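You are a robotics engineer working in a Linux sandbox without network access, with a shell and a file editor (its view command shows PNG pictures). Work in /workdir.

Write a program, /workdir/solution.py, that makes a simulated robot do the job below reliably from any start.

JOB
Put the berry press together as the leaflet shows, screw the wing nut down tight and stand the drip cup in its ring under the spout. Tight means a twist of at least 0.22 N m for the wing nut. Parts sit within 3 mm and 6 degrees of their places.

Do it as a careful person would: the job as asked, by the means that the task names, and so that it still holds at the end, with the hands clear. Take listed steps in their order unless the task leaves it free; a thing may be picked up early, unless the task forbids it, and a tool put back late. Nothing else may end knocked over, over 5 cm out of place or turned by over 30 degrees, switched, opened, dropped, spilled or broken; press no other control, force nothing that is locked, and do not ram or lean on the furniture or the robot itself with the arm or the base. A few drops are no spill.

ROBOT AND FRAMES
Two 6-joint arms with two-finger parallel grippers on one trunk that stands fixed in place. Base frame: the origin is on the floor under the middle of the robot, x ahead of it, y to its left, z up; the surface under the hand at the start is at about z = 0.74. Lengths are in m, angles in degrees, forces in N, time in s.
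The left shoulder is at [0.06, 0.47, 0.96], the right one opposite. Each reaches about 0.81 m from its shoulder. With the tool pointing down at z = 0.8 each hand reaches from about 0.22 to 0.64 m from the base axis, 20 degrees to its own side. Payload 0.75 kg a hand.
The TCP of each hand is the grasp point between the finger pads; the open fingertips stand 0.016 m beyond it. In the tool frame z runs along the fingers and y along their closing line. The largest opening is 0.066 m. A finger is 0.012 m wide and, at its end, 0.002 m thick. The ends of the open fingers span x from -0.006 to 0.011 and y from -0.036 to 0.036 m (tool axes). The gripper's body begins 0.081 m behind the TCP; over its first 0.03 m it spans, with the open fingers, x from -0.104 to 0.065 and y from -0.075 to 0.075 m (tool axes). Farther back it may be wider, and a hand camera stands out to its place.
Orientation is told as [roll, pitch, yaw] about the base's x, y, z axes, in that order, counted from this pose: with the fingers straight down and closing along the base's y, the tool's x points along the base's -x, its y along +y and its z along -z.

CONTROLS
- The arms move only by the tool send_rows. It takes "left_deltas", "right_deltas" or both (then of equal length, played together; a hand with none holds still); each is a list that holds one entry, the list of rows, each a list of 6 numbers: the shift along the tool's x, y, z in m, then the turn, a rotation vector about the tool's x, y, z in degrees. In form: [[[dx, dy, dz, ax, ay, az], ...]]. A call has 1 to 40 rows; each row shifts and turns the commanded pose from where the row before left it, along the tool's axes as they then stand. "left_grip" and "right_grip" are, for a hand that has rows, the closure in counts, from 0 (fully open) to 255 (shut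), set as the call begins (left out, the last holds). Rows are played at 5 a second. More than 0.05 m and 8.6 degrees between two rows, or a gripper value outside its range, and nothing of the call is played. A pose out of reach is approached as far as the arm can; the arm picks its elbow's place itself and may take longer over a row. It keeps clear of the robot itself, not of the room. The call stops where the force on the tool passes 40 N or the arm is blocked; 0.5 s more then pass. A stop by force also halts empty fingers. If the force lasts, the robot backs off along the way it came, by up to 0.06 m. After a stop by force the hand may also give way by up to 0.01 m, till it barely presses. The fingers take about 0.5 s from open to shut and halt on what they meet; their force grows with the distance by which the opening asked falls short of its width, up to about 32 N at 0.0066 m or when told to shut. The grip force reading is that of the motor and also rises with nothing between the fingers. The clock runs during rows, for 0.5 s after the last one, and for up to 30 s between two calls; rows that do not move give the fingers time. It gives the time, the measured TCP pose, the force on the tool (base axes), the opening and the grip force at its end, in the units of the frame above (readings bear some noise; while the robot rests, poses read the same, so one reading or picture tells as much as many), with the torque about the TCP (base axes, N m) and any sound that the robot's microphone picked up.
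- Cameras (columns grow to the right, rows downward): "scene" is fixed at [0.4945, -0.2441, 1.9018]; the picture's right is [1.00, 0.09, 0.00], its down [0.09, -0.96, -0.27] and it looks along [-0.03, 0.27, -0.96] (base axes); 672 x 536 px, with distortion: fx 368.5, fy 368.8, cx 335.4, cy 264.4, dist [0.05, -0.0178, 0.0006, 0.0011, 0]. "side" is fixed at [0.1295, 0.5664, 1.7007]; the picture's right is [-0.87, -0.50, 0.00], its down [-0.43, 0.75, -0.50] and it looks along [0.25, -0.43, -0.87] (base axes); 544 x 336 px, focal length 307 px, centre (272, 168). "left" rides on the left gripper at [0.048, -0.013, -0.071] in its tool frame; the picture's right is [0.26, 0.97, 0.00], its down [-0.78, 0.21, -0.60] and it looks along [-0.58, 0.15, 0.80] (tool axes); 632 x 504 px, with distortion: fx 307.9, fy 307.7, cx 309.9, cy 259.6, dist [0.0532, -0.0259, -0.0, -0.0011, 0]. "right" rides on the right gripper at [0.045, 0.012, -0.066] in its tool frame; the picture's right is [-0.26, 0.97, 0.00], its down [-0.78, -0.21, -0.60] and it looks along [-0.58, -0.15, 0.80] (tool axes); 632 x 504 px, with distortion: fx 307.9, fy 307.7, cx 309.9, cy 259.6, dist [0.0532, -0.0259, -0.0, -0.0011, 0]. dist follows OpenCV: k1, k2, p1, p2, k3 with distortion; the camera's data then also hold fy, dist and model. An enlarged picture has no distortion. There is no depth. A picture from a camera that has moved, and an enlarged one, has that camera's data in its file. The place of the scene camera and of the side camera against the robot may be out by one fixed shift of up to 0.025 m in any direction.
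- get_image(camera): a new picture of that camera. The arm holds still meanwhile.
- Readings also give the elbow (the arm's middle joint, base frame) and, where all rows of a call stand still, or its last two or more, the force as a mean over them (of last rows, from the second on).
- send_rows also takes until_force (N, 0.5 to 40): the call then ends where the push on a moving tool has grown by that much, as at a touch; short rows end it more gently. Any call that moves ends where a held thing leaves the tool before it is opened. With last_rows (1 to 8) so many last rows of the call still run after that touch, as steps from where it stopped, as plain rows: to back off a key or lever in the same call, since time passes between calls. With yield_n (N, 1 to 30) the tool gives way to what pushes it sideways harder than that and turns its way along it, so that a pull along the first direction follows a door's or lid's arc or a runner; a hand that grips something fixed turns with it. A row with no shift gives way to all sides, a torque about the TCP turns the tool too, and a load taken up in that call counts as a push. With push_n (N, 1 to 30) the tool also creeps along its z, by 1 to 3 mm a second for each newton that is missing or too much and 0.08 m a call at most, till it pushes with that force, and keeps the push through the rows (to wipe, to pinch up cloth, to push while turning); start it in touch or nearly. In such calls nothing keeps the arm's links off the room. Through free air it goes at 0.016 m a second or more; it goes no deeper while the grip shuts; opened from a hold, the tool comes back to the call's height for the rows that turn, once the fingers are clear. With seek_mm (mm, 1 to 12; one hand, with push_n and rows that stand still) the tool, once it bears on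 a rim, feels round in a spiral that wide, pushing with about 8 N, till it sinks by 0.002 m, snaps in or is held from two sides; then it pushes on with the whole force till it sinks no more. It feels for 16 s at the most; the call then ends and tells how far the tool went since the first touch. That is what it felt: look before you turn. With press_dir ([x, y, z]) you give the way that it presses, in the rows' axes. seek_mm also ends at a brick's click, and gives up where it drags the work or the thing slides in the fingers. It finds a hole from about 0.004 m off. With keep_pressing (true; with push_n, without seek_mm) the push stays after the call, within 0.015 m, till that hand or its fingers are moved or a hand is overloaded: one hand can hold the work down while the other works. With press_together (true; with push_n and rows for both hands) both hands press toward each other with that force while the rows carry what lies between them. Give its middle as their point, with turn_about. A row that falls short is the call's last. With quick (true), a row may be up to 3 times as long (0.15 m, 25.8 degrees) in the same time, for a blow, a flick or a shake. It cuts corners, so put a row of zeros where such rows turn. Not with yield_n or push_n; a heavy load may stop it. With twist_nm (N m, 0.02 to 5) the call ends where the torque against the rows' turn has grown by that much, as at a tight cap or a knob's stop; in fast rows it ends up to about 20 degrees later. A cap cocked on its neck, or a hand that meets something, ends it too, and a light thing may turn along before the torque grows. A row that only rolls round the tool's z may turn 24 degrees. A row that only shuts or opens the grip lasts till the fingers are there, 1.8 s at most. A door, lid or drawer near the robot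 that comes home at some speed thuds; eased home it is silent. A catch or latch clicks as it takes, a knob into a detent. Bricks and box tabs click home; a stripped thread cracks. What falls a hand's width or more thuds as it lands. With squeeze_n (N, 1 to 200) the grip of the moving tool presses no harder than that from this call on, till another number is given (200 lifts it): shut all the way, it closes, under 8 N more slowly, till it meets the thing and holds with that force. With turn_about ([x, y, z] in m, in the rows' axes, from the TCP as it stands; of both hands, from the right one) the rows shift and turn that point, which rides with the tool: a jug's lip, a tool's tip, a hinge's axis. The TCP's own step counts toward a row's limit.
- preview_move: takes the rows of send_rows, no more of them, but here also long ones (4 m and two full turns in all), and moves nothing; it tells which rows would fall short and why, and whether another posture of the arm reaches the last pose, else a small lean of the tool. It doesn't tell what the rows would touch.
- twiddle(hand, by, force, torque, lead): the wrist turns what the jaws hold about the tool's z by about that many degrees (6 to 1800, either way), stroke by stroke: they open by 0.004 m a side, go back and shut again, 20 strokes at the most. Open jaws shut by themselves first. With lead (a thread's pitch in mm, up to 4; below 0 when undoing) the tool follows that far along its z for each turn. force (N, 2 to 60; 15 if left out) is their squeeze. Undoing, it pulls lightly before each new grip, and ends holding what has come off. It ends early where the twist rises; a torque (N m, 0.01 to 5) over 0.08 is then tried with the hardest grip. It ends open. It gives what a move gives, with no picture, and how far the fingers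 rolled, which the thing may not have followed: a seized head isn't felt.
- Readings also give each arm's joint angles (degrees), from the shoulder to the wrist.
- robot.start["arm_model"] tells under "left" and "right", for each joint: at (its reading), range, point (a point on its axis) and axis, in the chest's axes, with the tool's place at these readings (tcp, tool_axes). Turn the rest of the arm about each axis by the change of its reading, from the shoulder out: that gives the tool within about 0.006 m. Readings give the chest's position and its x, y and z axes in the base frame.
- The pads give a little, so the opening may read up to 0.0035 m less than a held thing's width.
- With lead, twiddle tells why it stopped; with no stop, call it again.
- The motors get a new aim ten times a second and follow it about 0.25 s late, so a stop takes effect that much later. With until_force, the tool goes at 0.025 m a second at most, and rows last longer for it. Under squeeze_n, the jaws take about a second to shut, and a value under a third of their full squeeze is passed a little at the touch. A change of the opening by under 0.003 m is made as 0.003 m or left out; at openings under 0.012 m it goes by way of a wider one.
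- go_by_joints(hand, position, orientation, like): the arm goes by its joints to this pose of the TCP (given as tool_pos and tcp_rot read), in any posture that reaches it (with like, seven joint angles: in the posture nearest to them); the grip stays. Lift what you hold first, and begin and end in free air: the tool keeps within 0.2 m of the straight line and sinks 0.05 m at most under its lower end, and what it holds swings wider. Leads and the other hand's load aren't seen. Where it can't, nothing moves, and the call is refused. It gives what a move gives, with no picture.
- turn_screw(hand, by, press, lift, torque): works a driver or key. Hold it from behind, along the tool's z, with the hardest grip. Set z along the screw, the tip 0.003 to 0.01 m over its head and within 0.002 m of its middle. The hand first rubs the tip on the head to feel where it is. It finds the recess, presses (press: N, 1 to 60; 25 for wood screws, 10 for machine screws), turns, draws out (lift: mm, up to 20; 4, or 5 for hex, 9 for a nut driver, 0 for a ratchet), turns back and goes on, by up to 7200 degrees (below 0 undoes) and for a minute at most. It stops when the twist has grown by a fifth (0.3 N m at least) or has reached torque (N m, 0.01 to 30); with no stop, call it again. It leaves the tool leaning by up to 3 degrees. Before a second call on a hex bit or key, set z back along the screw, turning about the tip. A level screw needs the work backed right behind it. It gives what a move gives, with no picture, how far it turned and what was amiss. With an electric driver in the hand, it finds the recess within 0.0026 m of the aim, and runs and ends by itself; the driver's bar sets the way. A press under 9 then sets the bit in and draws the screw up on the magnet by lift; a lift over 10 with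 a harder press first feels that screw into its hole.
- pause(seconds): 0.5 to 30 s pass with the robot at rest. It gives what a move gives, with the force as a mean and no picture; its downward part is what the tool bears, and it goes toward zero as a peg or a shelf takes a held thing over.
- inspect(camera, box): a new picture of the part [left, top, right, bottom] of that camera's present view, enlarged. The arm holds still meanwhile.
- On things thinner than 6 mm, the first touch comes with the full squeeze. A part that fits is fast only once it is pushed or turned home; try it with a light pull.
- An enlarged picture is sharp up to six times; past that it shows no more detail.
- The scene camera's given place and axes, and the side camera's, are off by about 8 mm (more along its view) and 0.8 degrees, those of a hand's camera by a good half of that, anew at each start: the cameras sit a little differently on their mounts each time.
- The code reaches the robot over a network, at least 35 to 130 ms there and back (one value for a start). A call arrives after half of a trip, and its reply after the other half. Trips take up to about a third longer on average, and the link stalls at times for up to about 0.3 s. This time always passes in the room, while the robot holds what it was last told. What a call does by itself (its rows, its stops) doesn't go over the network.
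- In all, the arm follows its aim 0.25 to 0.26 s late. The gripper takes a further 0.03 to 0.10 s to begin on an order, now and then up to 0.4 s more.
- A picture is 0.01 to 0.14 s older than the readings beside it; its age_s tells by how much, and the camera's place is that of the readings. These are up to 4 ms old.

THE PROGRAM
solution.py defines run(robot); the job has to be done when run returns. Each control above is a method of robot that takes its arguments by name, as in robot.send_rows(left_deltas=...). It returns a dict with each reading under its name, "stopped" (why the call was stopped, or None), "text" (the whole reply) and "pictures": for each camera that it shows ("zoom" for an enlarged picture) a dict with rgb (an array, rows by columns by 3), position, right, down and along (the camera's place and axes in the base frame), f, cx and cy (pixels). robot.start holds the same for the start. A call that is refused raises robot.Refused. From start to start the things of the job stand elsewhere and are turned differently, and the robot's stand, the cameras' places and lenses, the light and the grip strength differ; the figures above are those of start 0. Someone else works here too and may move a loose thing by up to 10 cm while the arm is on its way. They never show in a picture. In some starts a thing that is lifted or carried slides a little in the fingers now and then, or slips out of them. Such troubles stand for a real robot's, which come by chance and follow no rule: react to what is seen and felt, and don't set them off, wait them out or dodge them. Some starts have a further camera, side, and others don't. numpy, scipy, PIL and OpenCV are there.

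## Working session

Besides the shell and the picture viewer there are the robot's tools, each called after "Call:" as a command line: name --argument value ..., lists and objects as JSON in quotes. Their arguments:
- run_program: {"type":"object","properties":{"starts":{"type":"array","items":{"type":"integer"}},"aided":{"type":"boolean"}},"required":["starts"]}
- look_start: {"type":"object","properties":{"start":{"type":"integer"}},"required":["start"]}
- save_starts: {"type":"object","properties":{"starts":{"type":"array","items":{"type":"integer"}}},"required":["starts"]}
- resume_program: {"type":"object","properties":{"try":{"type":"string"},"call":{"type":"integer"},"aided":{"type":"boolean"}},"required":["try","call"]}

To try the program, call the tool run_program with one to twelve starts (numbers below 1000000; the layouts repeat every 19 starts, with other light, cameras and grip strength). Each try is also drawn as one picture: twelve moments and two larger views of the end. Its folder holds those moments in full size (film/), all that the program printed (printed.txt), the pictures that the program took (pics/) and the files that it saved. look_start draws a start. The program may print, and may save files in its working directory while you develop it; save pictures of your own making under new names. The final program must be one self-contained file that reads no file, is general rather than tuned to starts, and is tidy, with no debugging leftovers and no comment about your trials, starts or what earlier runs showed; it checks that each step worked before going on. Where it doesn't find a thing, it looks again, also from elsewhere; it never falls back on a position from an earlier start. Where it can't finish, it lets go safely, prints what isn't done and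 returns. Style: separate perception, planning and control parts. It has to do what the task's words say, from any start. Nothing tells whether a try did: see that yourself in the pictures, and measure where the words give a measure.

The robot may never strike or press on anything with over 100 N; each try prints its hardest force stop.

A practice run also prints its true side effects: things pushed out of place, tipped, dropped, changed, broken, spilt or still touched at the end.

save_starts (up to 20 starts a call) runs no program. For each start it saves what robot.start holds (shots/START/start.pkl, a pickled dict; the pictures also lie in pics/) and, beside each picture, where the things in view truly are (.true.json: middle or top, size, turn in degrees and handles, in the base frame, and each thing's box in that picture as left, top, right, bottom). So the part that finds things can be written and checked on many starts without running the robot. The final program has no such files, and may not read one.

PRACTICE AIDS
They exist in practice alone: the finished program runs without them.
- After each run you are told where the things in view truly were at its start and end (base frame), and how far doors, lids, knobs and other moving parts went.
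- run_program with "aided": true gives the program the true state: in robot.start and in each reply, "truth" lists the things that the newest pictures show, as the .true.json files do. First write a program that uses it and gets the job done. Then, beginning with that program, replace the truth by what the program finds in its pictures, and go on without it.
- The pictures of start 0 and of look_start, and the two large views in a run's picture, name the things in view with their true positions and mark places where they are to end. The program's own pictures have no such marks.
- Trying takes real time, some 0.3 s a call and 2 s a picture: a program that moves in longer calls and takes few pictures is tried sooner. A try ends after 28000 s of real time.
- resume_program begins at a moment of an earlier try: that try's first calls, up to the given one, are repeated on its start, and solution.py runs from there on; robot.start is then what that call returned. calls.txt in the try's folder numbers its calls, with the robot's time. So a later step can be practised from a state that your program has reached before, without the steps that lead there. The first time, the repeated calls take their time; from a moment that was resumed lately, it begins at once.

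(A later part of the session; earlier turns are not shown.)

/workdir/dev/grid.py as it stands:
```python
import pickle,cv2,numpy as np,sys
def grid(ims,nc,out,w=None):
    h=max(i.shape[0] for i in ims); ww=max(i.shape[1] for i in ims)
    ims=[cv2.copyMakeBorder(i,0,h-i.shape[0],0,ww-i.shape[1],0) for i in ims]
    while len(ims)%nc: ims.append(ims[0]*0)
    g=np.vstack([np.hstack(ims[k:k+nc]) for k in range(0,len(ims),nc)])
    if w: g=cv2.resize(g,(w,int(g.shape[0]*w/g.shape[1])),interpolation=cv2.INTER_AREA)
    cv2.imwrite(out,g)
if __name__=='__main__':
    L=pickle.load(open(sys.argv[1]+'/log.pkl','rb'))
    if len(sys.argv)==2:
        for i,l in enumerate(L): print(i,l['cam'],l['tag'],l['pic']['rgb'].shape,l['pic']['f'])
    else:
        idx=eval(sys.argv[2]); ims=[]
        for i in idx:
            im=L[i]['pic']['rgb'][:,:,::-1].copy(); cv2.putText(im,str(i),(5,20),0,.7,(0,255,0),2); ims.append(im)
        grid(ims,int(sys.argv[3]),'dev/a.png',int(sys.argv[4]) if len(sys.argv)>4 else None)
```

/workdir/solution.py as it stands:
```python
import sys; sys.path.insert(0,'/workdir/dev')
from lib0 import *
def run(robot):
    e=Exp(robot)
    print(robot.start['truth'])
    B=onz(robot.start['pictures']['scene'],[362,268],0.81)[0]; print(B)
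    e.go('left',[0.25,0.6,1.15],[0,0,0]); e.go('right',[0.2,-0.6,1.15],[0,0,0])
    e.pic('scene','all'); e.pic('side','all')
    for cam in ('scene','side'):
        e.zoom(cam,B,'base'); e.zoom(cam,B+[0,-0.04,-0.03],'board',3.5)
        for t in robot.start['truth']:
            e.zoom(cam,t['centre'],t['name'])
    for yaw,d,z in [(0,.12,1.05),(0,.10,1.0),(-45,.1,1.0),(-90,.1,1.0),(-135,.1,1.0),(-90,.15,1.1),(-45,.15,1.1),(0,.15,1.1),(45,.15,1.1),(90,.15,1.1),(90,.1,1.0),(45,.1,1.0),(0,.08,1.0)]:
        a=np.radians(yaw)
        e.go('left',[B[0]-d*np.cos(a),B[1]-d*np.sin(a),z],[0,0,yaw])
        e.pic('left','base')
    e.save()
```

View /workdir/dev/b.png

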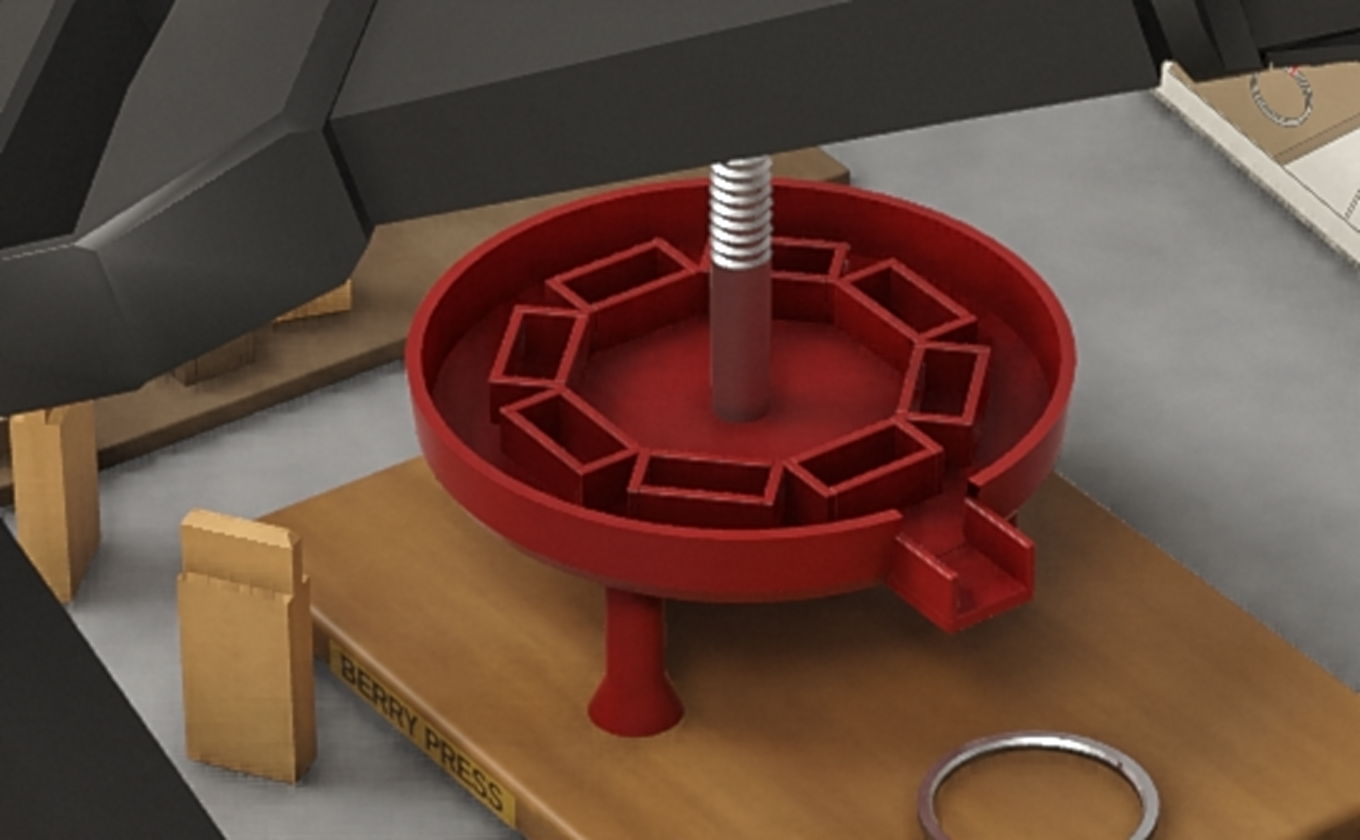

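```bash
mkdir -p /workdir/src; cd /workdir; cat > src/00_head.py <<'E'
"""Assembles the berry press with two arms.

The program has four parts: geometry and part models, perception (model fitting in the
pictures), planning (grasps, reach, clearance, regrasps) and control (arm motion and the
steps of the leaflet). Lengths are in metres, angles in radians unless a name says degrees.
"""
import itertools
import math

import cv2
import numpy as np
from scipy.optimize import least_squares
from scipy.spatial import ConvexHull
from scipy.spatial.transform import Rotation

cv2.setNumThreads(1)

MM = 0.001
DEG = math.pi / 180
X, Y, Z = np.eye(3)
TABLE_Z = 0.74
HANDS = ("left", "right")


class Trouble(Exception):
    """A step did not work out; the caller looks again and retries or gives up."""
E
cat > src/10_geometry.py <<'E'
# ======================================================================================
# Geometry
# ======================================================================================

def unit(v):
    v = np.asarray(v, float)
    return v / (np.linalg.norm(v, axis=-1, keepdims=True) + 1e-12)


def turn(vector):
    """Rotation matrix of a rotation vector."""
    return cv2.Rodrigues(np.asarray(vector, float))[0]


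def turn_vector(R):
    return Rotation.from_matrix(R).as_rotvec()


def turn_between(a, b):
    """The least rotation that takes direction a to direction b."""
    a, b = unit(a), unit(b)
    axis = np.cross(a, b)
    if np.linalg.norm(axis) < 1e-9:
        axis = np.cross(a, X if abs(a[0]) < 0.9 else Y)
    return turn(unit(axis) * angle_between(a, b))


def angle_between(a, b):
    return math.acos(np.clip(unit(a) @ unit(b), -1, 1))


def wrap(angle, period=2 * math.pi):
    return (angle + period / 2) % period - period / 2


def frame(position=(0, 0, 0), R=None):
    T = np.eye(4)
    T[:3, 3] = position
    if R is not None:
        T[:3, :3] = R
    return T


def upright(position, yaw=0.0):
    return frame(position, turn(Z * yaw))


def heading(T):
    return math.atan2(T[1, 0], T[0, 0])


def inverse(T):
    return frame(-T[:3, :3].T @ T[:3, 3], T[:3, :3].T)


def apply(T, points):
    return np.asarray(points) @ T[:3, :3].T + T[:3, 3]


def shifted(T, vector):
    return frame(T[:3, 3] + vector, T[:3, :3])


def moved(T, step):
    """T shifted by step[:3] and turned about its own origin by step[3:] (outer axes)."""
    return frame(T[:3, 3] + step[:3], turn(step[3:]) @ T[:3, :3])


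def step_between(A, B):
    """The step that moves A onto B."""
    return np.r_[B[:3, 3] - A[:3, 3], turn_vector(B[:3, :3] @ A[:3, :3].T)]


def turned_about(T, point, vector):
    R = turn(vector)
    return frame(point + R @ (T[:3, 3] - point), R @ T[:3, :3])


def spread(shift, tilt, axes=None):
    """Covariance of a step with these standard deviations along and about the given axes."""
    sigma = np.r_[np.broadcast_to(shift, 3), np.broadcast_to(tilt, 3)]
    A = np.kron(np.eye(2), np.eye(3) if axes is None else axes)
    return A @ np.diag(sigma ** 2) @ A.T


def spread_about(T, point, cov):
    """Covariance of a step of T, given that of a step of the same body about another point."""
    A = np.eye(6)
    A[:3, 3:] = np.cross(np.eye(3), T[:3, 3] - point).T
    return A @ cov @ A.T


class Block:
    """A convex solid, given by its corners."""

    def __init__(self, corners):
        self.corners = np.asarray(corners, float)
        planes = ConvexHull(self.corners).equations
        planes = planes[np.unique(planes.round(5) + 0.0, axis=0, return_index=True)[1]]
        self.normals, self.offsets = planes[:, :3], planes[:, 3]
        self.middle = (self.corners.min(0) + self.corners.max(0)) / 2
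        self.radius = np.linalg.norm(self.corners - self.middle, axis=1).max()

    def distance(self, points):
        return (points @ self.normals.T + self.offsets).max(-1)

    def blocks_view(self, points, eye):
        """Which of the segments from the points to the eye pass through the solid."""
        start = points @ self.normals.T + self.offsets
        rate = self.normals @ eye + self.offsets - start
        t = -start / np.where(np.abs(rate) < 1e-12, 1e-12, rate)
        enter = np.where(rate < 0, t, 0).max(1)
        leave = np.where(rate >= 0, t, 1).min(1)
        return np.maximum(enter, 0) < np.minimum(leave, 1)

    def edges(self, spacing):
        """Rows of point, tangent and the normals of the two faces that meet there."""
        on = np.abs(self.corners @ self.normals.T + self.offsets) < 1e-6
        rows = []
        for i, j in itertools.combinations(range(len(self.normals)), 2):
            ends = self.corners[on[:, i] & on[:, j]]
            if len(ends) < 2:
                continue
            along = unit(np.cross(self.normals[i], self.normals[j]))
            a, b = ends[np.argmin(ends @ along)], ends[np.argmax(ends @ along)]
            count = int(np.linalg.norm(b - a) / spacing + 0.41)
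            rows += [np.r_[a + (b - a) * (k + 0.5) / count, along, self.normals[i], self.normals[j]]
                     for k in range(count)]
        return np.reshape(rows, (-1, 12))

    def outline(self, eye, spacing):
        return np.zeros((0, 12))


class Tube:
    """An upright cylinder, hollow if inner > 0."""

    def __init__(self, inner, outer, low, high, x=0.0, y=0.0):
        self.inner, self.outer, self.low, self.high = inner, outer, low, high
        self.middle = np.array([x, y, (low + high) / 2])
        self.radius = math.hypot(outer, (high - low) / 2)
        angles = np.arange(16) * math.pi / 8
        self.corners = np.array([[x + outer * math.cos(a), y + outer * math.sin(a), z]
                                 for z in (low, high) for a in angles])

    def distance(self, points):
        r = np.hypot(points[..., 0] - self.middle[0], points[..., 1] - self.middle[1])
        side = np.maximum(r - self.outer, self.inner - r) if self.inner else r - self.outer
        end = np.abs(points[..., 2] - self.middle[2]) - (self.high - self.low) / 2
        return np.where((side > 0) & (end > 0), np.hypot(side, end), np.maximum(side, end))

    def blocks_view(self, points, eye):
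        ray = eye - points
        rise = np.where(np.abs(ray[:, 2]) < 1e-12, 1e-12, ray[:, 2])
        t0, t1 = (self.low - points[:, 2]) / rise, (self.high - points[:, 2]) / rise
        enter, leave = np.maximum(np.minimum(t0, t1), 0), np.minimum(np.maximum(t0, t1), 1)
        start, flat = points[:, :2] - self.middle[:2], ray[:, :2]
        nearest = np.clip(-(start * flat).sum(1) / ((flat ** 2).sum(1) + 1e-18), enter, leave)
        r_enter, r_leave, r_least = (np.linalg.norm(start + flat * t[:, None], axis=1)
                                     for t in (enter, leave, nearest))
        return (enter < leave) & (r_least < self.outer) & (np.maximum(r_enter, r_leave) > self.inner)

    def edges(self, spacing):
        rows = []
        for radius, outward in ((self.outer, 1), (self.inner, -1)):
            count = int(2 * math.pi * radius / spacing + 0.41)
            angles = (np.arange(count) + 0.5) * 2 * math.pi / max(count, 1)
            radial = np.c_[np.cos(angles), np.sin(angles), np.zeros(count)]
            for z, up in ((self.high, 1), (self.low, -1)):
                rows.append(np.c_[radial * radius + [*self.middle[:2], z], np.cross(Z, radial),
                                  np.tile(Z * up, (count, 1)), radial * outward])
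        return np.vstack(rows)

    def outline(self, eye, spacing):
        """The two straight lines along which the wall turns away from the eye."""
        to_eye = eye[:2] - self.middle[:2]
        count = int((self.high - self.low) / spacing + 0.41)
        if np.linalg.norm(to_eye) < 1.05 * self.outer or not count:
            return np.zeros((0, 12))
        rows = []
        for side in (-1, 1):
            a = math.atan2(to_eye[1], to_eye[0]) + side * math.acos(self.outer / np.linalg.norm(to_eye))
            radial, front, back = ([math.cos(b), math.sin(b), 0] for b in (a, a - side * 0.6, a + side * 0.6))
            line = np.tile(np.r_[self.middle + np.multiply(radial, self.outer), Z, front, back], (count, 1))
            line[:, 2] = self.low + (np.arange(count) + 0.5) / count * (self.high - self.low)
            rows.append(line)
        return np.vstack(rows)


def box(xs, ys, zs, yaw=0.0):
    """A block between the given bounds (in mm), turned about z."""
    return Block(np.array(list(itertools.product(xs, ys, zs))) * MM @ turn(Z * yaw).T)


def tube(inner, outer, low, high, x=0.0, y=0.0):
    """A tube with its sizes in mm."""
    return Tube(inner * MM, outer * MM, low * MM, high * MM, x * MM, y * MM)


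class Shape:
    """A rigid body made of blocks and tubes, with sample points along its edges."""

    def __init__(self, solids, colour, spacing=3 * MM, keep=None):
        self.solids, self.colour, self.spacing, self.keep = solids, colour, spacing, keep
        self.corners = np.vstack([s.corners for s in solids])
        self.middle = (self.corners.min(0) + self.corners.max(0)) / 2
        self.radius = np.linalg.norm(self.corners - self.middle, axis=1).max()
        self.fixed_edges = self._exposed(np.vstack([s.edges(spacing) for s in solids]))

    def _exposed(self, rows):
        """Drops the edge points that other solids of the shape cover or continue."""
        point, first, second = rows[:, :3], rows[:, 6:9], rows[:, 9:]
        free = np.ones(len(rows), bool)
        for a, b in ((first, second), (second, first)):
            free &= self.distance(point + 0.4 * MM * a - 0.1 * MM * unit(b - a * (a * b).sum(1)[:, None])) > 0
        rows = rows[free]
        return rows if self.keep is None else rows[self.keep(rows[:, :3] / MM)]

    def distance(self, points):
        return np.min([s.distance(points) for s in self.solids], axis=0)

    def edges(self, eye):
        lines = np.vstack([s.outline(eye, self.spacing) for s in self.solids])
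        return np.vstack([self.fixed_edges, self._exposed(lines)]) if len(lines) else self.fixed_edges

    def blocks_view(self, points, eye):
        hidden = np.zeros(len(points), bool)
        ray = eye - points
        length = (ray ** 2).sum(1)
        for solid in self.solids:
            offset = solid.middle - points
            t = np.clip((offset * ray).sum(1) / length, 0, 1)
            near = ~hidden & (((offset - ray * t[:, None]) ** 2).sum(1) < solid.radius ** 2)
            if near.any():
                hidden[near] = solid.blocks_view(points[near], eye)
        return hidden
E
cat > dev/build.py <<'E'
import glob,sys
parts=[open(f).read().rstrip('\n') for f in sorted(glob.glob('/workdir/src/*.py'))]
src='\n\n\n'.join(parts)+'\n'
open('/workdir/dev/core.py','w').write(src)
if len(sys.argv)>1 and sys.argv[1]=='final':
    open('/workdir/solution.py','w').write(src)
elif len(sys.argv)>1:
    open('/workdir/solution.py','w').write(src+'\n\n'+'\n\n'.join(open(f).read() for f in sys.argv[1:]))
E
cat > dev/colors.py <<'E'
import sys; sys.path.insert(0,'dev')
from lib0 import *
L=pickle.load(open('runs/004_start18/log.pkl','rb'))
def show(i,name,u,v):
    c=L[i]['pic']['rgb'][v-2:v+3,u-2:u+3].reshape(-1,3).mean(0)+4
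    print(f'{name:14s}',c.round(), np.log(c[0]/c[1]).round(2),np.log(c[1]/c[2]).round(2))
show(4,'table',300,80);show(4,'tray',300,480);show(4,'plate',100,300);show(4,'plate side',60,300);show(4,'sieve',345,192);show(4,'board',660,350)
show(5,'stave side',330,310);show(5,'stave top',350,245);show(5,'stave side',610,310);show(5,'rim',280,390);show(5,'floor',280,430)
show(17,'washer',315,290);show(17,'spacer',520,280);show(18,'cup',430,300);show(18,'cup in',290,280);show(18,'table',200,100);show(19,'nut',320,280);show(19,'table',200,100);show(13,'hoop',340,86);show(4,'floor',150,20)
show(38,'table',250,40);show(38,'tray',50,150);show(38,'board',200,100);show(38,'stave',445,225);show(38,'stave',535,190);show(38,'finger',100,220);show(38,'finger',100,380);show(38,'leaflet',330,360)
E
python3 dev/colors.py
```

```text
table          [150. 142. 135.] 0.05 0.05
tray           [119.  97.  72.] 0.2 0.3
plate          [154. 114.  70.] 0.3 0.49
plate side     [119.  79.  41.] 0.41 0.66
sieve          [177. 169. 162.] 0.04 0.04
board          [155. 114.  76.] 0.31 0.4
stave side     [90. 60. 38.] 0.41 0.45
stave top      [166. 126.  80.] 0.28 0.44
stave side     [95. 65. 40.] 0.38 0.48
rim            [143.  48.  42.] 1.1 0.12
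floor          [31. 11.  9.] 1.03 0.16
washer         [168. 123.  30.] 0.31 1.4
spacer         [96. 65. 50.] 0.39 0.27
cup            [129. 120. 110.] 0.07 0.09
cup in         [100.  90.  73.] 0.1 0.21
table          [159. 152. 145.] 0.04 0.05
nut            [46. 43. 40.] 0.07 0.07
table          [137. 130. 124.] 0.05 0.05
hoop           [127. 119. 112.] 0.07 0.06
floor          [157. 139. 110.] 0.12 0.24
table          [185. 176. 167.] 0.05 0.05
tray           [138. 109.  81.] 0.23 0.3
board          [176. 125.  73.] 0.34 0.54
stave          [194. 140.  80.] 0.33 0.56
stave          [203. 147.  84.] 0.32 0.56
finger         [48. 43. 40.] 0.09 0.09
finger         [60. 55. 50.] 0.09 0.1
leaflet        [180. 131. 112.] 0.32 0.16
```

```bash
cd /workdir; cat > src/30_vision.py <<'E'
# ======================================================================================
# Perception: pictures and model fitting
# ======================================================================================

# Colour classes after white balance: ranges of log(R/G), log(G/B) and of the brightness
# relative to the table top.
COLOURS = {
    "red": ((0.60, 3.0), (-0.6, 0.7), (0.02, 1.2)),
    "wood": ((0.21, 0.55), (0.33, 0.95), (0.22, 2.0)),
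    "tray": ((0.10, 0.23), (0.17, 0.36), (0.30, 1.1)),
    "brown": ((0.24, 0.75), (0.02, 0.36), (0.10, 0.9)),
    "brass": ((0.12, 0.70), (0.90, 4.0), (0.15, 2.0)),
    "pale": ((-0.08, 0.09), (-0.08, 0.20), (0.40, 3.0)),
    "steel": ((-0.10, 0.40), (-0.10, 0.35), (0.20, 3.0)),
    "black": ((-0.12, 0.14), (-0.12, 0.16), (0.0, 0.46)),
}
ORIENTATIONS = 8


def white_point(rgb):
    """Colour of the grey table top in a picture."""
    pixels = rgb[::3, ::3].reshape(-1, 3).astype(float) + 1
    tint, level = np.diff(np.log(pixels), axis=1), pixels.mean(1)
    middle, lit = np.zeros(2), level > 0.42 * np.percentile(level, 97)
    for width in (0.2, 0.12, 0.07, 0.05):
        grey = lit & (np.abs(tint - middle).max(1) < width)
        if grey.sum() < 50:
            return np.full(3, np.percentile(level, 75))
        middle = np.median(tint[grey], axis=0)
    colour = np.exp(np.r_[0, np.cumsum(middle)])
    return colour / colour.mean() * np.percentile(level[grey], 40)


def colour_match(rgb, name):
    """How well white-balanced colours fit a class, from 0 to 1."""
    log = np.log(rgb + 0.03)
    values = (log[..., 0] - log[..., 1], log[..., 1] - log[..., 2], rgb.mean(-1))
    match = 1.0
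    for value, (low, high), soft in zip(values, COLOURS[name], (0.05, 0.07, 0.08)):
        match = match * np.clip(np.minimum(value - low, high - value) / soft + 0.5, 0, 1)
    return match


class View:
    """One picture with its camera. T takes the camera's axes to the base frame."""

    def __init__(self, picture, white, T=None):
        self.raw = picture["rgb"]
        self.height, self.width = self.raw.shape[:2]
        self.rgb = cv2.GaussianBlur(self.raw.astype(np.float32) / np.float32(white), (0, 0), 0.7)
        self.focal = np.array([picture["f"], picture.get("fy", picture["f"])], float)
        self.centre = np.array([picture["cx"], picture["cy"]], float) - 0.5
        self.dist = np.array(picture.get("dist", np.zeros(5)), float)
        self.T = camera_frame(picture) if T is None else T
        self.usable = np.ones((self.height, self.width), bool)
        self._maps = {}

    @property
    def eye(self):
        return self.T[:3, 3]

    def depth(self, points):
        return (points - self.eye) @ self.T[:3, 2]

    def project(self, points):
        local = (np.asarray(points) - self.eye) @ self.T[:3, :3]
        depth = np.maximum(local[..., 2], 1e-4)
        x, y = local[..., 0] / depth, local[..., 1] / depth
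        k1, k2, p1, p2, k3 = self.dist
        r2 = np.minimum(x * x + y * y, 2.2)
        gain = 1 + r2 * (k1 + r2 * (k2 + r2 * k3))
        bent = np.stack([x * gain + 2 * p1 * x * y + p2 * (r2 + 2 * x * x),
                         y * gain + 2 * p2 * x * y + p1 * (r2 + 2 * y * y)], -1)
        return bent * self.focal + self.centre

    def rays(self, pixels):
        flat = (np.reshape(pixels, (-1, 1, 2)) - self.centre) / self.focal
        flat = cv2.undistortPoints(flat, np.eye(3), self.dist)[:, 0]
        return unit(np.c_[flat, np.ones(len(flat))] @ self.T[:3, :3].T)

    def at_height(self, pixels, z):
        rays = self.rays(pixels)
        return self.eye + rays * ((z - self.eye[2]) / np.minimum(rays[:, 2], -1e-3))[:, None]

    def scale(self, point):
        """Pixels per metre at a point."""
        return self.focal[0] / max(self.depth(point), 0.01)

    def shows(self, pixels, margin=2):
        u, v = np.rint(np.clip(np.moveaxis(pixels, -1, 0), -1e5, 1e5)).astype(int)
        inside = (u >= margin) & (v >= margin) & (u < self.width - margin) & (v < self.height - margin)
        return inside & self.usable[np.clip(v, 0, self.height - 1), np.clip(u, 0, self.width - 1)]

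    def sample(self, image, pixels):
        return cv2.remap(image, np.float32(pixels), None, cv2.INTER_LINEAR, borderMode=cv2.BORDER_REPLICATE)

    def colour_map(self, name):
        if name not in self._maps:
            self._maps[name] = colour_match(self.rgb, name).astype(np.float32)
        return self._maps[name]

    def edge_maps(self):
        """For each edge direction, how near each pixel is to such an edge (0 to 1)."""
        if "edges" not in self._maps:
            level = self.rgb.mean(2) + 0.08
            mix = np.float32([[1 / 3, 1 / 3, 1 / 3], [1, -1, 0], [0, 1, -1]])
            channels = self.rgb @ mix.T
            gx, gy = (cv2.Sobel(channels, cv2.CV_32F, i, 1 - i) / (4 * level[..., None]) for i in (1, 0))
            xx, xy, yy = (gx * gx).sum(2), (gx * gy).sum(2), (gy * gy).sum(2)
            size = np.sqrt(np.hypot(xx - yy, 2 * xy))
            strength = np.clip((size - 0.03) / (size + 0.05), 0, 1) * self.usable
            direction = np.arctan2(2 * xy, xx - yy)
            self._maps["edges"] = np.stack([
                cv2.GaussianBlur(strength * np.maximum(np.cos(direction - k * 2 * math.pi / ORIENTATIONS), 0) ** 2,
                                 (0, 0), 1.0) for k in range(ORIENTATIONS)]).astype(np.float32)
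        return self._maps["edges"]


def camera_frame(picture):
    axes = np.array([picture["right"], picture["down"], picture["along"]], float).T
    return frame(picture["position"], Rotation.from_matrix(axes).as_matrix())


class Contour:
    """The edge points of a shape that a view can see, with their normals in the picture.

    A normal points off the shape at an outline and toward the darker face at a crease.
    """

    def __init__(self, view, shape, T, others=(), most=400):
        eye = apply(inverse(T), view.eye)
        rows = shape.edges(eye)
        to_eye = unit(eye - rows[:, :3])
        facing = np.c_[(rows[:, 6:9] * to_eye).sum(1), (rows[:, 9:] * to_eye).sum(1)]
        light = np.c_[rows[:, 6:9] @ T[2, :3], rows[:, 9:] @ T[2, :3]]
        crease = facing.min(1) > 0.06
        keep = (facing.max(1) > 0.06) & ~(crease & (np.abs(light[:, 0] - light[:, 1]) < 0.45))
        keep &= np.abs((rows[:, 3:6] * to_eye).sum(1)) < 0.97
        self.possible = max(keep.sum(), 1)
        world = apply(T, rows[:, :3])
        keep &= (view.depth(world) > 0.01) & view.shows(view.project(world), 4)
        index = np.flatnonzero(keep)
        lifted = apply(T, rows[index, :3] + 0.35 * MM * (rows[index, 6:9] + rows[index, 9:] + to_eye[index]))
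        for solid, place in ((shape, T), *others):
            back = inverse(place)
            clear = ~solid.blocks_view(apply(back, lifted), apply(back, view.eye))
            index, lifted = index[clear], lifted[clear]
        self.seen = len(index)
        if len(index) > most:
            index = index[np.linspace(0, len(index) - 1, most).astype(int)]
        rows, facing, light, self.crease = rows[index], facing[index], light[index], crease[index]
        first = np.where(self.crease, light[:, 0] > light[:, 1], facing[:, 0] > facing[:, 1])
        own = np.where(first[:, None], rows[:, 6:9], rows[:, 9:])
        other = np.where(first[:, None], rows[:, 9:], rows[:, 6:9])
        self.on_top = np.where(first, light[:, 0], light[:, 1]) > 0.8
        self.local, self.points = rows[:, :3], apply(T, rows[:, :3])
        self.pixels = view.project(self.points)
        tangent = unit(view.project(apply(T, self.local + 1e-4 * rows[:, 3:6])) - self.pixels)
        self.normals = np.c_[-tangent[:, 1], tangent[:, 0]]
        off_face = unit(other - own * (own * other).sum(1)[:, None])
        outward = view.project(apply(T, self.local + 1e-4 * off_face)) - self.pixels
        self.normals *= np.where((outward * self.normals).sum(1) < 0, -1, 1)[:, None]

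    def __len__(self):
        return len(self.points)

    def jacobian(self, view, origin):
        """Motion of each point along its normal, in pixels, per step of the shape."""
        rate = np.stack([((view.project(self.points + 1e-5 * axis) - self.pixels) * self.normals).sum(1)
                         for axis in np.eye(3)], 1) / 1e-5
        return np.c_[rate, np.cross(self.points - origin, rate)]

    def candidates(self, view, colour, reach):
        """Offsets and weights of the picture's edges along each normal."""
        steps = np.arange(-reach - 4, reach + 5)
        line = self.pixels[:, None] + steps[:, None] * self.normals[:, None]
        across = 1.3 * np.c_[-self.normals[:, 1], self.normals[:, 0]][:, None]
        rgb = sum(view.sample(view.rgb, line + side * across) for side in (-1, 0, 1)) / 3
        change, mean = rgb[:, 2:] - rgb[:, :-2], (rgb[:, 2:] + rgb[:, :-2]) / 2 + 0.06
        level = mean.mean(2)
        darker = -change.mean(2) / level
        tint = np.linalg.norm(change + darker[..., None] * mean, axis=2) / level
        size = np.hypot(darker, 2.5 * tint)
        before, here, after = size[:, 1:-3], size[:, 2:-2], size[:, 3:-1]
        match = colour_match(rgb, colour)
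        inner, outer = np.maximum(match[:, :-6], match[:, 1:-5]), np.maximum(match[:, 5:-1], match[:, 6:])
        wrong_way = np.where(darker[:, 2:-2] < 0, outer, 0) * np.where(self.crease | self.on_top, 0.85, 0.2)[:, None]
        weight = np.clip((here - 0.02) / (here + 0.05), 0, 1) * (0.15 + 0.85 * inner) * (1 - wrong_way)
        weight *= np.where(self.crease[:, None], 0.3 + 0.7 * outer, 1 - 0.3 * outer)
        weight *= (here > before) & (here >= after) & view.shows(line[:, 3:-3])
        offset = steps[3:-3] + 0.5 * (after - before) / np.maximum(2 * here - before - after, 1e-6)
        best = np.argsort(-weight, axis=1)[:, :3 + reach // 4]
        return np.take_along_axis(offset, best, 1), np.take_along_axis(weight, best, 1)


class Fit:
    """Result of fitting a shape to a picture."""

    def __init__(self, T, cov, quality=0.0, seen=0.0):
        self.T, self.cov, self.quality, self.seen = T, cov, quality, seen

    def sigma(self):
        return np.sqrt(np.diag(self.cov))


def best_step(J, offsets, weights, cov, mean, reach):
    """Random search for the step that puts the most contour points on edges."""
    random = np.random.default_rng(0)
    grid = np.arange(-reach - 1, reach + 2)
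    information, middle, width = np.linalg.inv(cov), mean, cov
    best = np.zeros(6)
    for blur in (0.3 * reach, 0.2 * reach, 0.13 * reach, 0.08 * reach):
        table = (weights[..., None] * np.exp(-0.5 * ((grid - offsets[..., None]) / max(blur, 1.0)) ** 2)).max(1)
        table[:, [0, -1]] = 0
        steps = np.vstack([best, middle + random.standard_normal((500, 6)) @ np.linalg.cholesky(width).T])
        cells = np.clip(np.rint(steps @ J.T) + reach + 1, 0, len(grid) - 1).astype(int)
        away = steps - mean
        score = table[np.arange(len(J)), cells].mean(1) - 0.003 * ((away @ information) * away).sum(1)
        elite = steps[np.argsort(-score)[:30]]
        best, middle, width = elite[0], elite[:10].mean(0), np.cov(elite.T) + 0.01 * cov
    return best


def refine(view, shape, T, cov, others=(), start=None, reach=None):
    """Fits a shape's edges to the picture, given a prior pose T and its covariance."""
    prior, information = T, np.linalg.inv(cov)
    T = T if start is None else start
    fit = Fit(T, cov)
    for stage, widths in enumerate(((2.5, 1.8), (1.8, 1.3, 1.0), (1.0, 0.8, 0.8))):
        contour = Contour(view, shape, T, others, 200 if stage == 0 else 400)
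        if len(contour) < 12:
            return Fit(prior, cov)
        J, mean = contour.jacobian(view, T[:3, 3]), step_between(T, prior)
        doubt = np.percentile(np.sqrt(((J @ cov) * J).sum(1)), 80)
        span = int(np.clip(2.5 * doubt if reach is None else reach, 4, 30)) if stage == 0 else 4
        offsets, weights = contour.candidates(view, shape.colour, span)
        step = np.zeros(6)
        if span > 4:
            narrowed = cov * min(1.0, (span / (2.5 * doubt)) ** 2)
            step = best_step(J, offsets, weights, narrowed, mean if start is None else step, span)
        trust = min(1.0, 50 / len(contour)) / 0.5 ** 2
        for width in widths:
            support = weights * np.exp(-0.5 * ((offsets - (J @ step)[:, None]) / width) ** 2)
            target = np.take_along_axis(offsets, support.argmax(1)[:, None], 1)[:, 0]
            weighted = J.T * (support.max(1) * trust)
            total = weighted @ J + information
            step = np.linalg.solve(total, weighted @ target + information @ mean)
        T = moved(T, step)
        found = (weights * (np.abs(offsets - (J @ step)[:, None]) < 1.2)).max(1)
        fit = Fit(T, np.linalg.inv(total), np.minimum(found / 0.4, 1).mean(), contour.seen / contour.possible)
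    return fit


def slide_search(view, shape, poses, radius, others=(), level=True, keep=1):
    """Slides the contour of each pose over the picture; returns the best (score, pose) pairs.

    With level, the shift is taken as horizontal, otherwise as square to the line of sight.
    """
    maps, colour = view.edge_maps(), view.colour_map(shape.colour)
    results = []
    for T in poses:
        contour = Contour(view, shape, T, others, 70)
        if len(contour) < 12:
            continue
        middle = apply(T, shape.middle)
        reach = min(radius * view.scale(middle), 90)
        line = np.arange(-reach, reach + 1, 2.0)
        shifts = np.stack(np.meshgrid(line, line), -1).reshape(-1, 2)
        shifts = shifts[np.hypot(*shifts.T) <= reach + 2]
        bins = np.rint(np.arctan2(contour.normals[:, 1], contour.normals[:, 0]) * ORIENTATIONS / math.pi)
        bins = bins.astype(int) % ORIENTATIONS

        def cells(offset):
            u, v = np.rint(shifts[:, None] + contour.pixels + offset * contour.normals).astype(int).T
            return np.clip(v.T, 0, view.height - 1), np.clip(u.T, 0, view.width - 1)

        inside, outside = colour[cells(-2.0)], colour[cells(3.0)]
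        edge = maps[(bins, *cells(0.0))] * (0.2 + 0.8 * inside)
        score = (edge + 0.25 * inside * np.where(contour.crease, outside, 1 - outside)).mean(1)
        best = np.argmax(score - 0.03 * (shifts ** 2).sum(1) / (reach + 2) ** 2)
        pixel = view.project(middle) + shifts[best]
        if level:
            place = view.at_height(pixel, middle[2])[0]
        else:
            place = view.eye + view.rays(pixel)[0] * np.linalg.norm(middle - view.eye)
        results.append((score[best], shifted(T, place - middle)))
    return sorted(results, key=lambda pair: -pair[0])[:keep]
E
cat > dev/viz.py <<'E'
import cv2, numpy as np, pickle
import core as C
from grid import grid
def draw(view,items,others=(),k=2,crop=None,im=None):
    if im is None: im=cv2.resize(view.raw[:,:,::-1],None,fx=k,fy=k,interpolation=cv2.INTER_CUBIC)
    allp=[]
    for shape,T,col in items:
        c=C.Contour(view,shape,T,others,2000)
        for p,cr in zip(c.pixels,c.crease):
            q=(p+0.5)*k-0.5
            cv2.circle(im,(int(q[0]*8),int(q[1]*8)),8,col if not cr else (255,255,0),-1,cv2.LINE_AA,3)
        allp.append(c.pixels)
    if crop:
        p=np.vstack(allp)
        if len(p):
            m=(p.min(0)+p.max(0))/2*k; h=crop//2
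            x=int(np.clip(m[0],h,max(h,im.shape[1]-h))); y=int(np.clip(m[1],h,max(h,im.shape[0]-h))); im=im[y-h:y+h,x-h:x+h]
    return im
def label(im,s,y=16):
    im=np.ascontiguousarray(im); cv2.putText(im,s,(4,y),0,.5,(0,0,0),3); cv2.putText(im,s,(4,y),0,.5,(0,255,0),1); return im
E
cat > dev/basefit.py <<'E'
import sys; sys.path.insert(0,'dev')
from core import *
from viz import *
import time
L=pickle.load(open('runs/004_start18/log.pkl','rb'))
D=dict(R=54,a=7.8,b=16.8,w=2.5,zp=90,zf=76,ro=87,ri=83,zr=96,zb=72,rs=8,zs=205,xr=132,rr0=27.7,rr1=31,zring=22,zboard=18,x0=-85,x1=177,y0=98,sp=112,sw=14,zsp=88)
def make(d):
    globals().update(d)
    S=[]
    for k in range(8):
        y=k*np.pi/4
        S+=[box((R-a-w,R-a),(-b-w,b+w),(zf,zp),y),box((R+a,R+a+w),(-b-w,b+w),(zf,zp),y),box((R-a,R+a),(b,b+w),(zf,zp),y),box((R-a,R+a),(-b-w,-b),(zf,zp),y)]
    S+=[tube(ri,ro,zb,zr),tube(0,ri,zb,zf),tube(0,rs,zf,zs),tube(rr0,rr1,zboard,zring,xr),box((x0,x1),(-y0,y0),(0,zboard)),box((ro,sp),(sw-3,sw),(zb,zsp)),box((ro,sp),(-sw,3-sw),(zb,zsp))]
    return Shape(S,'red',4*MM,lambda p:(p[:,2]>80)&(p[:,2]<100)&~((p[:,0]>80)&(abs(p[:,1])<16)))
if __name__=='__main__':
    sh=make(D)
    T0=upright([0.437,0.017,0.74],-np.pi/2)
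    ims=[]; fits={}
    W={}
    for i in [0,1,38]: W[L[i]['cam']]=white_point(L[i]['pic']['rgb'])
    print(W)
    for i in [2,20]+list(range(38,51)):
        v=View(L[i]['pic'],W[L[i]['cam']]); t=time.time()
        if L[i]['cam']=='left': v.usable=cv2.erode((v.colour_map('black')<0.5).astype(np.uint8),np.ones((3,3)))>0
        s,T=slide_search(v,sh,[T0],0.04,level=False)[0]; t1=time.time()
        f=refine(v,sh,T0,spread(0.02,0.06),start=T,reach=10)
        f=refine(v,sh,T0,spread(0.02,0.06),start=f.T,reach=5)
        st=step_between(T0,f.T); fits[i]=f.T
        print(i,round(s,2),round(f.quality,2),round(f.seen,2),(st[:3]*1000).round(1),(st[3:]/DEG).round(1),round(t1-t,2),round(time.time()-t1,2))
        ims.append(draw(v,[(sh,f.T,(0,255,0))],k=1 if i<30 else 2,crop=530))
    grid(ims[:6],3,'dev/a.png'); pickle.dump(fits,open('dev/fits.pkl','wb'))
E
python3 dev/build.py; python3 dev/basefit.py
```

```text
{'scene': array([112.02432542, 105.48957311,  99.48610147]), 'side': array([187.65197896, 186.2085022 , 184.13951884]), 'left': array([180.57909964, 171.80094896, 163.61995139])}
2 0.59 0.6 1.0 [ 9.6  0.7 16.4] [-1.2 -1.  -0.1] 0.24 0.09
20 0.73 0.67 0.96 [ -3.8 -25.6  16. ] [-0.7  0.2 -0.4] 0.07 0.08
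38 0.73 0.74 0.95 [-12.2   9.7   2.3] [ 0.5  3.  -0.2] 0.11 0.08
39 0.76 0.75 0.94 [-10.2   9.5   1.7] [ 0.6  2.9 -0.1] 0.13 0.09
40 0.75 0.72 0.91 [-9.  11.2  1.6] [ 1.   2.4 -0. ] 0.13 0.08
41 0.71 0.75 0.92 [-6.  10.8  4.2] [0.9 1.2 0.1] 0.13 0.08
42 0.67 0.55 0.9 [0.2 7.5 0.5] [-0.5 -2.3 -0.4] 0.13 0.08
43 0.72 0.75 0.94 [-10.8  11.8   4.5] [ 1.   2.  -0.3] 0.13 0.08
44 0.74 0.72 0.94 [-15.2  12.8   2.6] [ 1.   3.3 -0.4] 0.11 0.08
45 0.74 0.73 0.96 [-14.5  11.1   3.6] [ 0.9  3.5 -0.5] 0.14 0.07
46 0.73 0.72 0.96 [-14.3  11.3   3.6] [ 0.8  3.4 -0.5] 0.13 0.1
47 0.73 0.72 0.95 [-13.6  11.    3.4] [ 0.8  3.2 -0.4] 0.12 0.06
48 0.75 0.74 0.94 [-9.6  9.3  1.7] [ 0.6  2.8 -0.1] 0.1 0.06
49 0.7 0.73 0.9 [-8.9 10.9  2.3] [ 1.1  2.4 -0. ] 0.1 0.07
50 0.67 0.76 0.91 [-5.1 10.6  4.7] [ 1.1  1.1 -0.2] 0.09 0.06
```

View /workdir/dev/a.png

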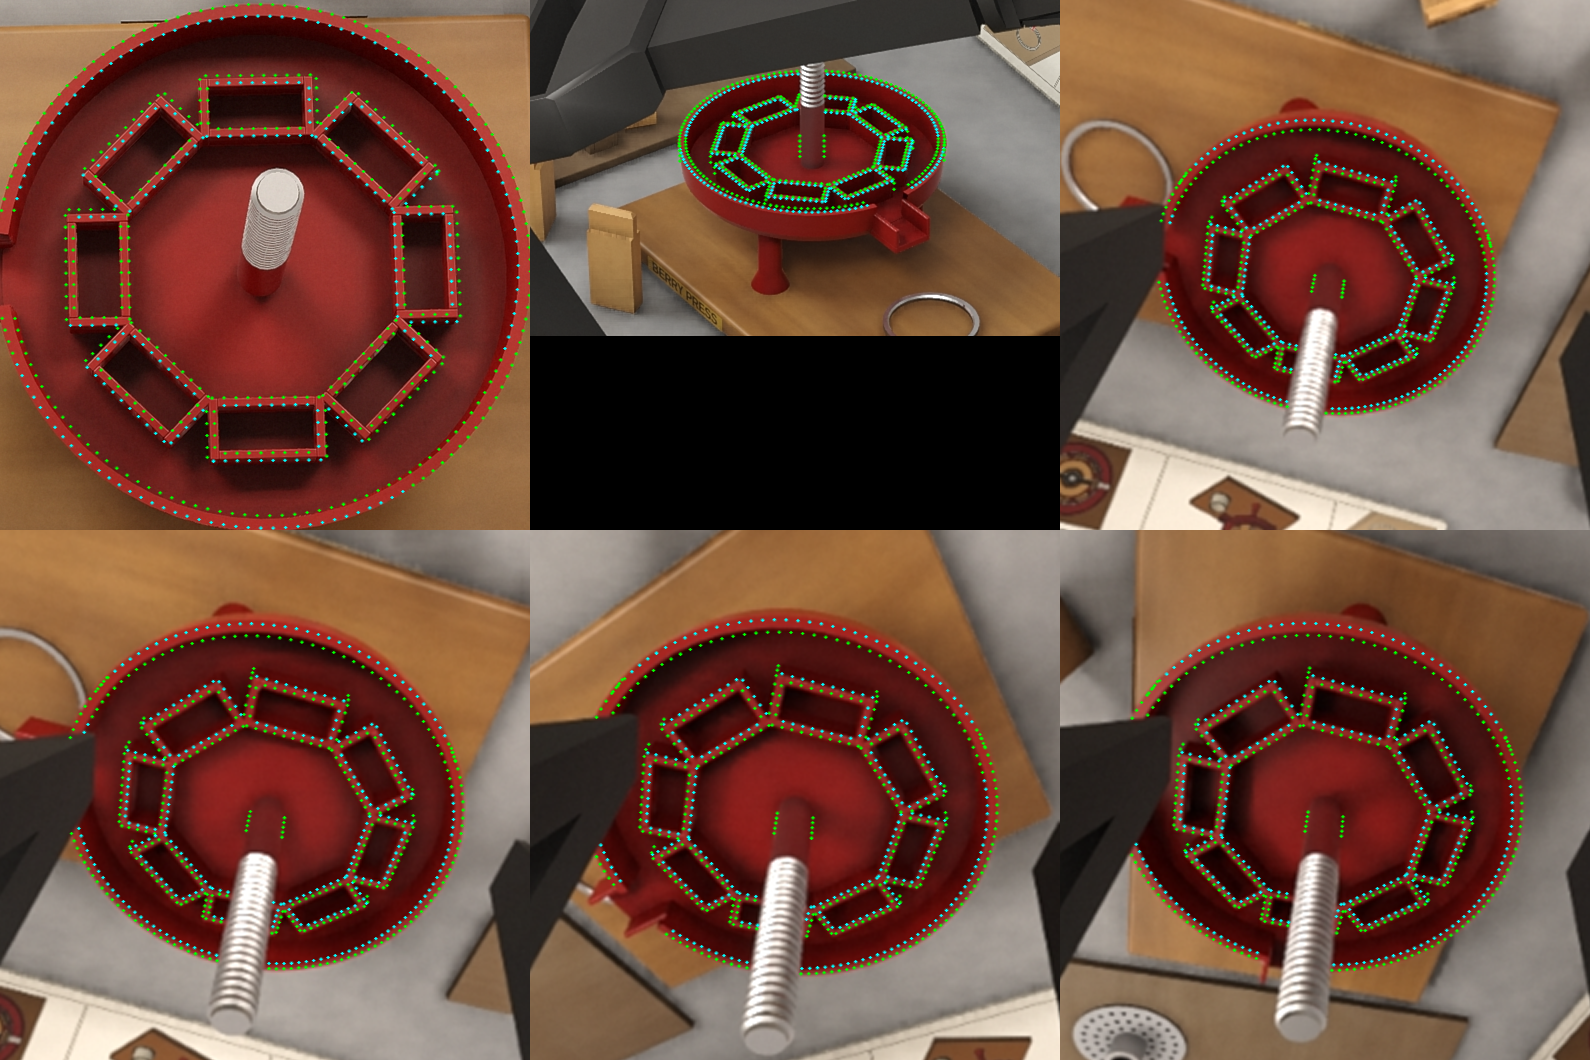

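```bash
cd /workdir; cat > dev/kin.py <<'E'
import sys; sys.path.insert(0,'dev')
from core import *
import pickle, lib0
for i in (0,5,18,1000):
    s=pickle.load(open(f'shots/{i}/start.pkl','rb'))
    for h in HANDS:
        m=s['arm_model'][h]; P=np.array(m['point']); q=m['at']
        u=P[3]-P[1]; f=P[5]-P[3]; t=np.array(m['tcp'])-P[5]
        print(i,h,np.linalg.norm(u).round(4),np.linalg.norm(f).round(4),np.linalg.norm(t).round(4),'off',round(np.degrees(np.arctan2(np.hypot(*u[:2])*np.sign(u[:2]@f[:2]),u[2]))-q[1],2),round(np.degrees(np.arctan2(np.hypot(*f[:2]),f[2]))-q[1]-q[3],2), (np.array(m['tool_axes'])@t).round(4))
        c=s['pictures'][h]; T=frame(s[h+'_tool_pos'],lib0.rpy(s[h+'_tcp_rot'])); Tc=inverse(T)@camera_frame(c); print('    cam',Tc[:3,3].round(4),Tc[:3,2].round(3),Tc[:3,0].round(3),c['f'],c['cx'],c['cy'],c['rgb'].shape)
def fk(h,q):
    s=1 if h=='right' else -1
    q=np.radians(q); R=turn(Z*s*q[0]); p=np.array([0.06,-s*0.47,0.96])
    R=R@turn(Y*q[1]); p=p+R@[0.05955,0,0.3]
    R=R@turn(Y*q[3]); p=p+R@[0,0,0.3]
    R=R@turn(Z*s*q[4])@turn(Y*q[5])@turn(Z*s*q[6]); p=p+R@[0,0,0.1997]
    return frame(p,R)
L=pickle.load(open('runs/004_start18/log.pkl','rb'))
for l in L[36:]:
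    for h in ('left',) if l['cam']=='left' else HANDS:
        r=l['r']; T=frame(r[h+'_tool_pos'],lib0.rpy(r[h+'_tcp_rot'])); st=step_between(fk(h,r[h+'_joint angles']),T); print(h,(st[:3]*1000).round(1),(st[3:]/DEG).round(1), (inverse(T)@camera_frame(l['pic']))[:3,3].round(4) if l['cam']=='left' else '')
E
python3 dev/kin.py
```

```text
0 left 0.3058 0.3 0.1997 off 11.23 -0.0 [1.000e-04 0.000e+00 1.997e-01]
    cam [ 0.0483 -0.0122 -0.0712] [-0.578  0.152  0.802] [0.257 0.967 0.001] 307.9 309.9 259.6 (504, 632, 3)
0 right 0.3059 0.3 0.1997 off 11.22 0.01 [1.000e-04 0.000e+00 1.997e-01]
    cam [ 0.0444  0.0114 -0.0668] [-0.578 -0.153  0.802] [-0.256  0.967  0.   ] 307.9 309.9 259.6 (504, 632, 3)
5 left 0.3059 0.3 0.1997 off 11.23 0.0 [ 0.     -0.      0.1997]
    cam [ 0.0484 -0.0132 -0.0712] [-0.577  0.152  0.803] [0.256 0.967 0.   ] 307.9 309.9 259.6 (504, 632, 3)
5 right 0.3058 0.3 0.1997 off 11.23 -0.01 [ 1.000e-04 -1.000e-04  1.997e-01]
    cam [ 0.0476  0.0129 -0.0713] [-0.577 -0.153  0.803] [-0.256  0.967 -0.   ] 307.9 309.9 259.6 (504, 632, 3)
18 left 0.3059 0.3 0.1998 off 11.23 0.0 [ 0.     -0.      0.1998]
    cam [ 0.0484 -0.0123 -0.0712] [-0.576  0.154  0.803] [ 0.257  0.966 -0.002] 307.9 309.9 259.6 (504, 632, 3)
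18 right 0.3058 0.3 0.1997 off 11.23 -0.0 [1.000e-04 1.000e-04 1.997e-01]
    cam [ 0.0476  0.0128 -0.0716] [-0.576 -0.151  0.803] [-0.255  0.967 -0.001] 307.9 309.9 259.6 (504, 632, 3)
1000 left 0.3058 0.3 0.1997 off 11.22 0.0 [1.000e-04 0.000e+00 1.997e-01]
    cam [ 0.0479 -0.0135 -0.0715] [-0.576  0.153  0.803] [ 0.255  0.967 -0.001] 307.9 309.9 259.6 (504, 632, 3)
1000 right 0.3059 0.3 0.1997 off 11.23 0.01 [ 1.000e-04 -0.000e+00  1.997e-01]
    cam [ 0.0483  0.0133 -0.0715] [-0.576 -0.153  0.803] [-0.258  0.966 -0.001] 307.9 309.9 259.6 (504, 632, 3)
left [ 0.4 -0.1  0.1] [ 0.  -0.1 -0. ] 
right [ 0.1  0.  -0.2] [ 0.1 -0.1 -0.1] 
left [ 0.4 -0.1  0.1] [ 0.  -0.1 -0. ] 
right [ 0.1  0.  -0.2] [ 0.1 -0.1 -0.1] 
left [ 0.2 -0.1  0.1] [-0.  -0.   0.1] [ 0.0484 -0.0122 -0.0711]
left [0.1 0.  0.2] [-0.  -0.   0.1] [ 0.0483 -0.0122 -0.0709]
left [-0.2  0.2 -0.5] [ 0.1  0.1 -0. ] [ 0.0486 -0.0126 -0.0709]
left [ 0.1 -0.2 -0.3] [-0.   0.   0.1] [ 0.0486 -0.0132 -0.0713]
left [0.4 0.3 0.5] [-0.1 -0.   0.1] [ 0.0481 -0.0133 -0.0713]
left [ 0.2 -0.2 -0.6] [0. 0. 0.] [ 0.0484 -0.0131 -0.071 ]
left [ 0.7 -0.1 -0.2] [-0.  -0.1  0.1] [ 0.0488 -0.0126 -0.0711]
left [ 0.1  0.2 -0.1] [-0.   0.1 -0. ] [ 0.0485 -0.0126 -0.0712]
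left [-0.  -0.  -0.6] [-0.   0.   0.1] [ 0.0481 -0.0126 -0.0711]
left [-0.1  0.   0. ] [ 0.  -0.1 -0. ] [ 0.048  -0.0124 -0.0711]
left [ 0.4  0.1 -0.5] [-0.  -0.   0.1] [ 0.0484 -0.0123 -0.0714]
left [-0.2 -0.2 -0.5] [-0.   0.   0.1] [ 0.0485 -0.0127 -0.0711]
left [0.4 0.  0.1] [-0.1 -0.   0.1] [ 0.0483 -0.0131 -0.0711]
```

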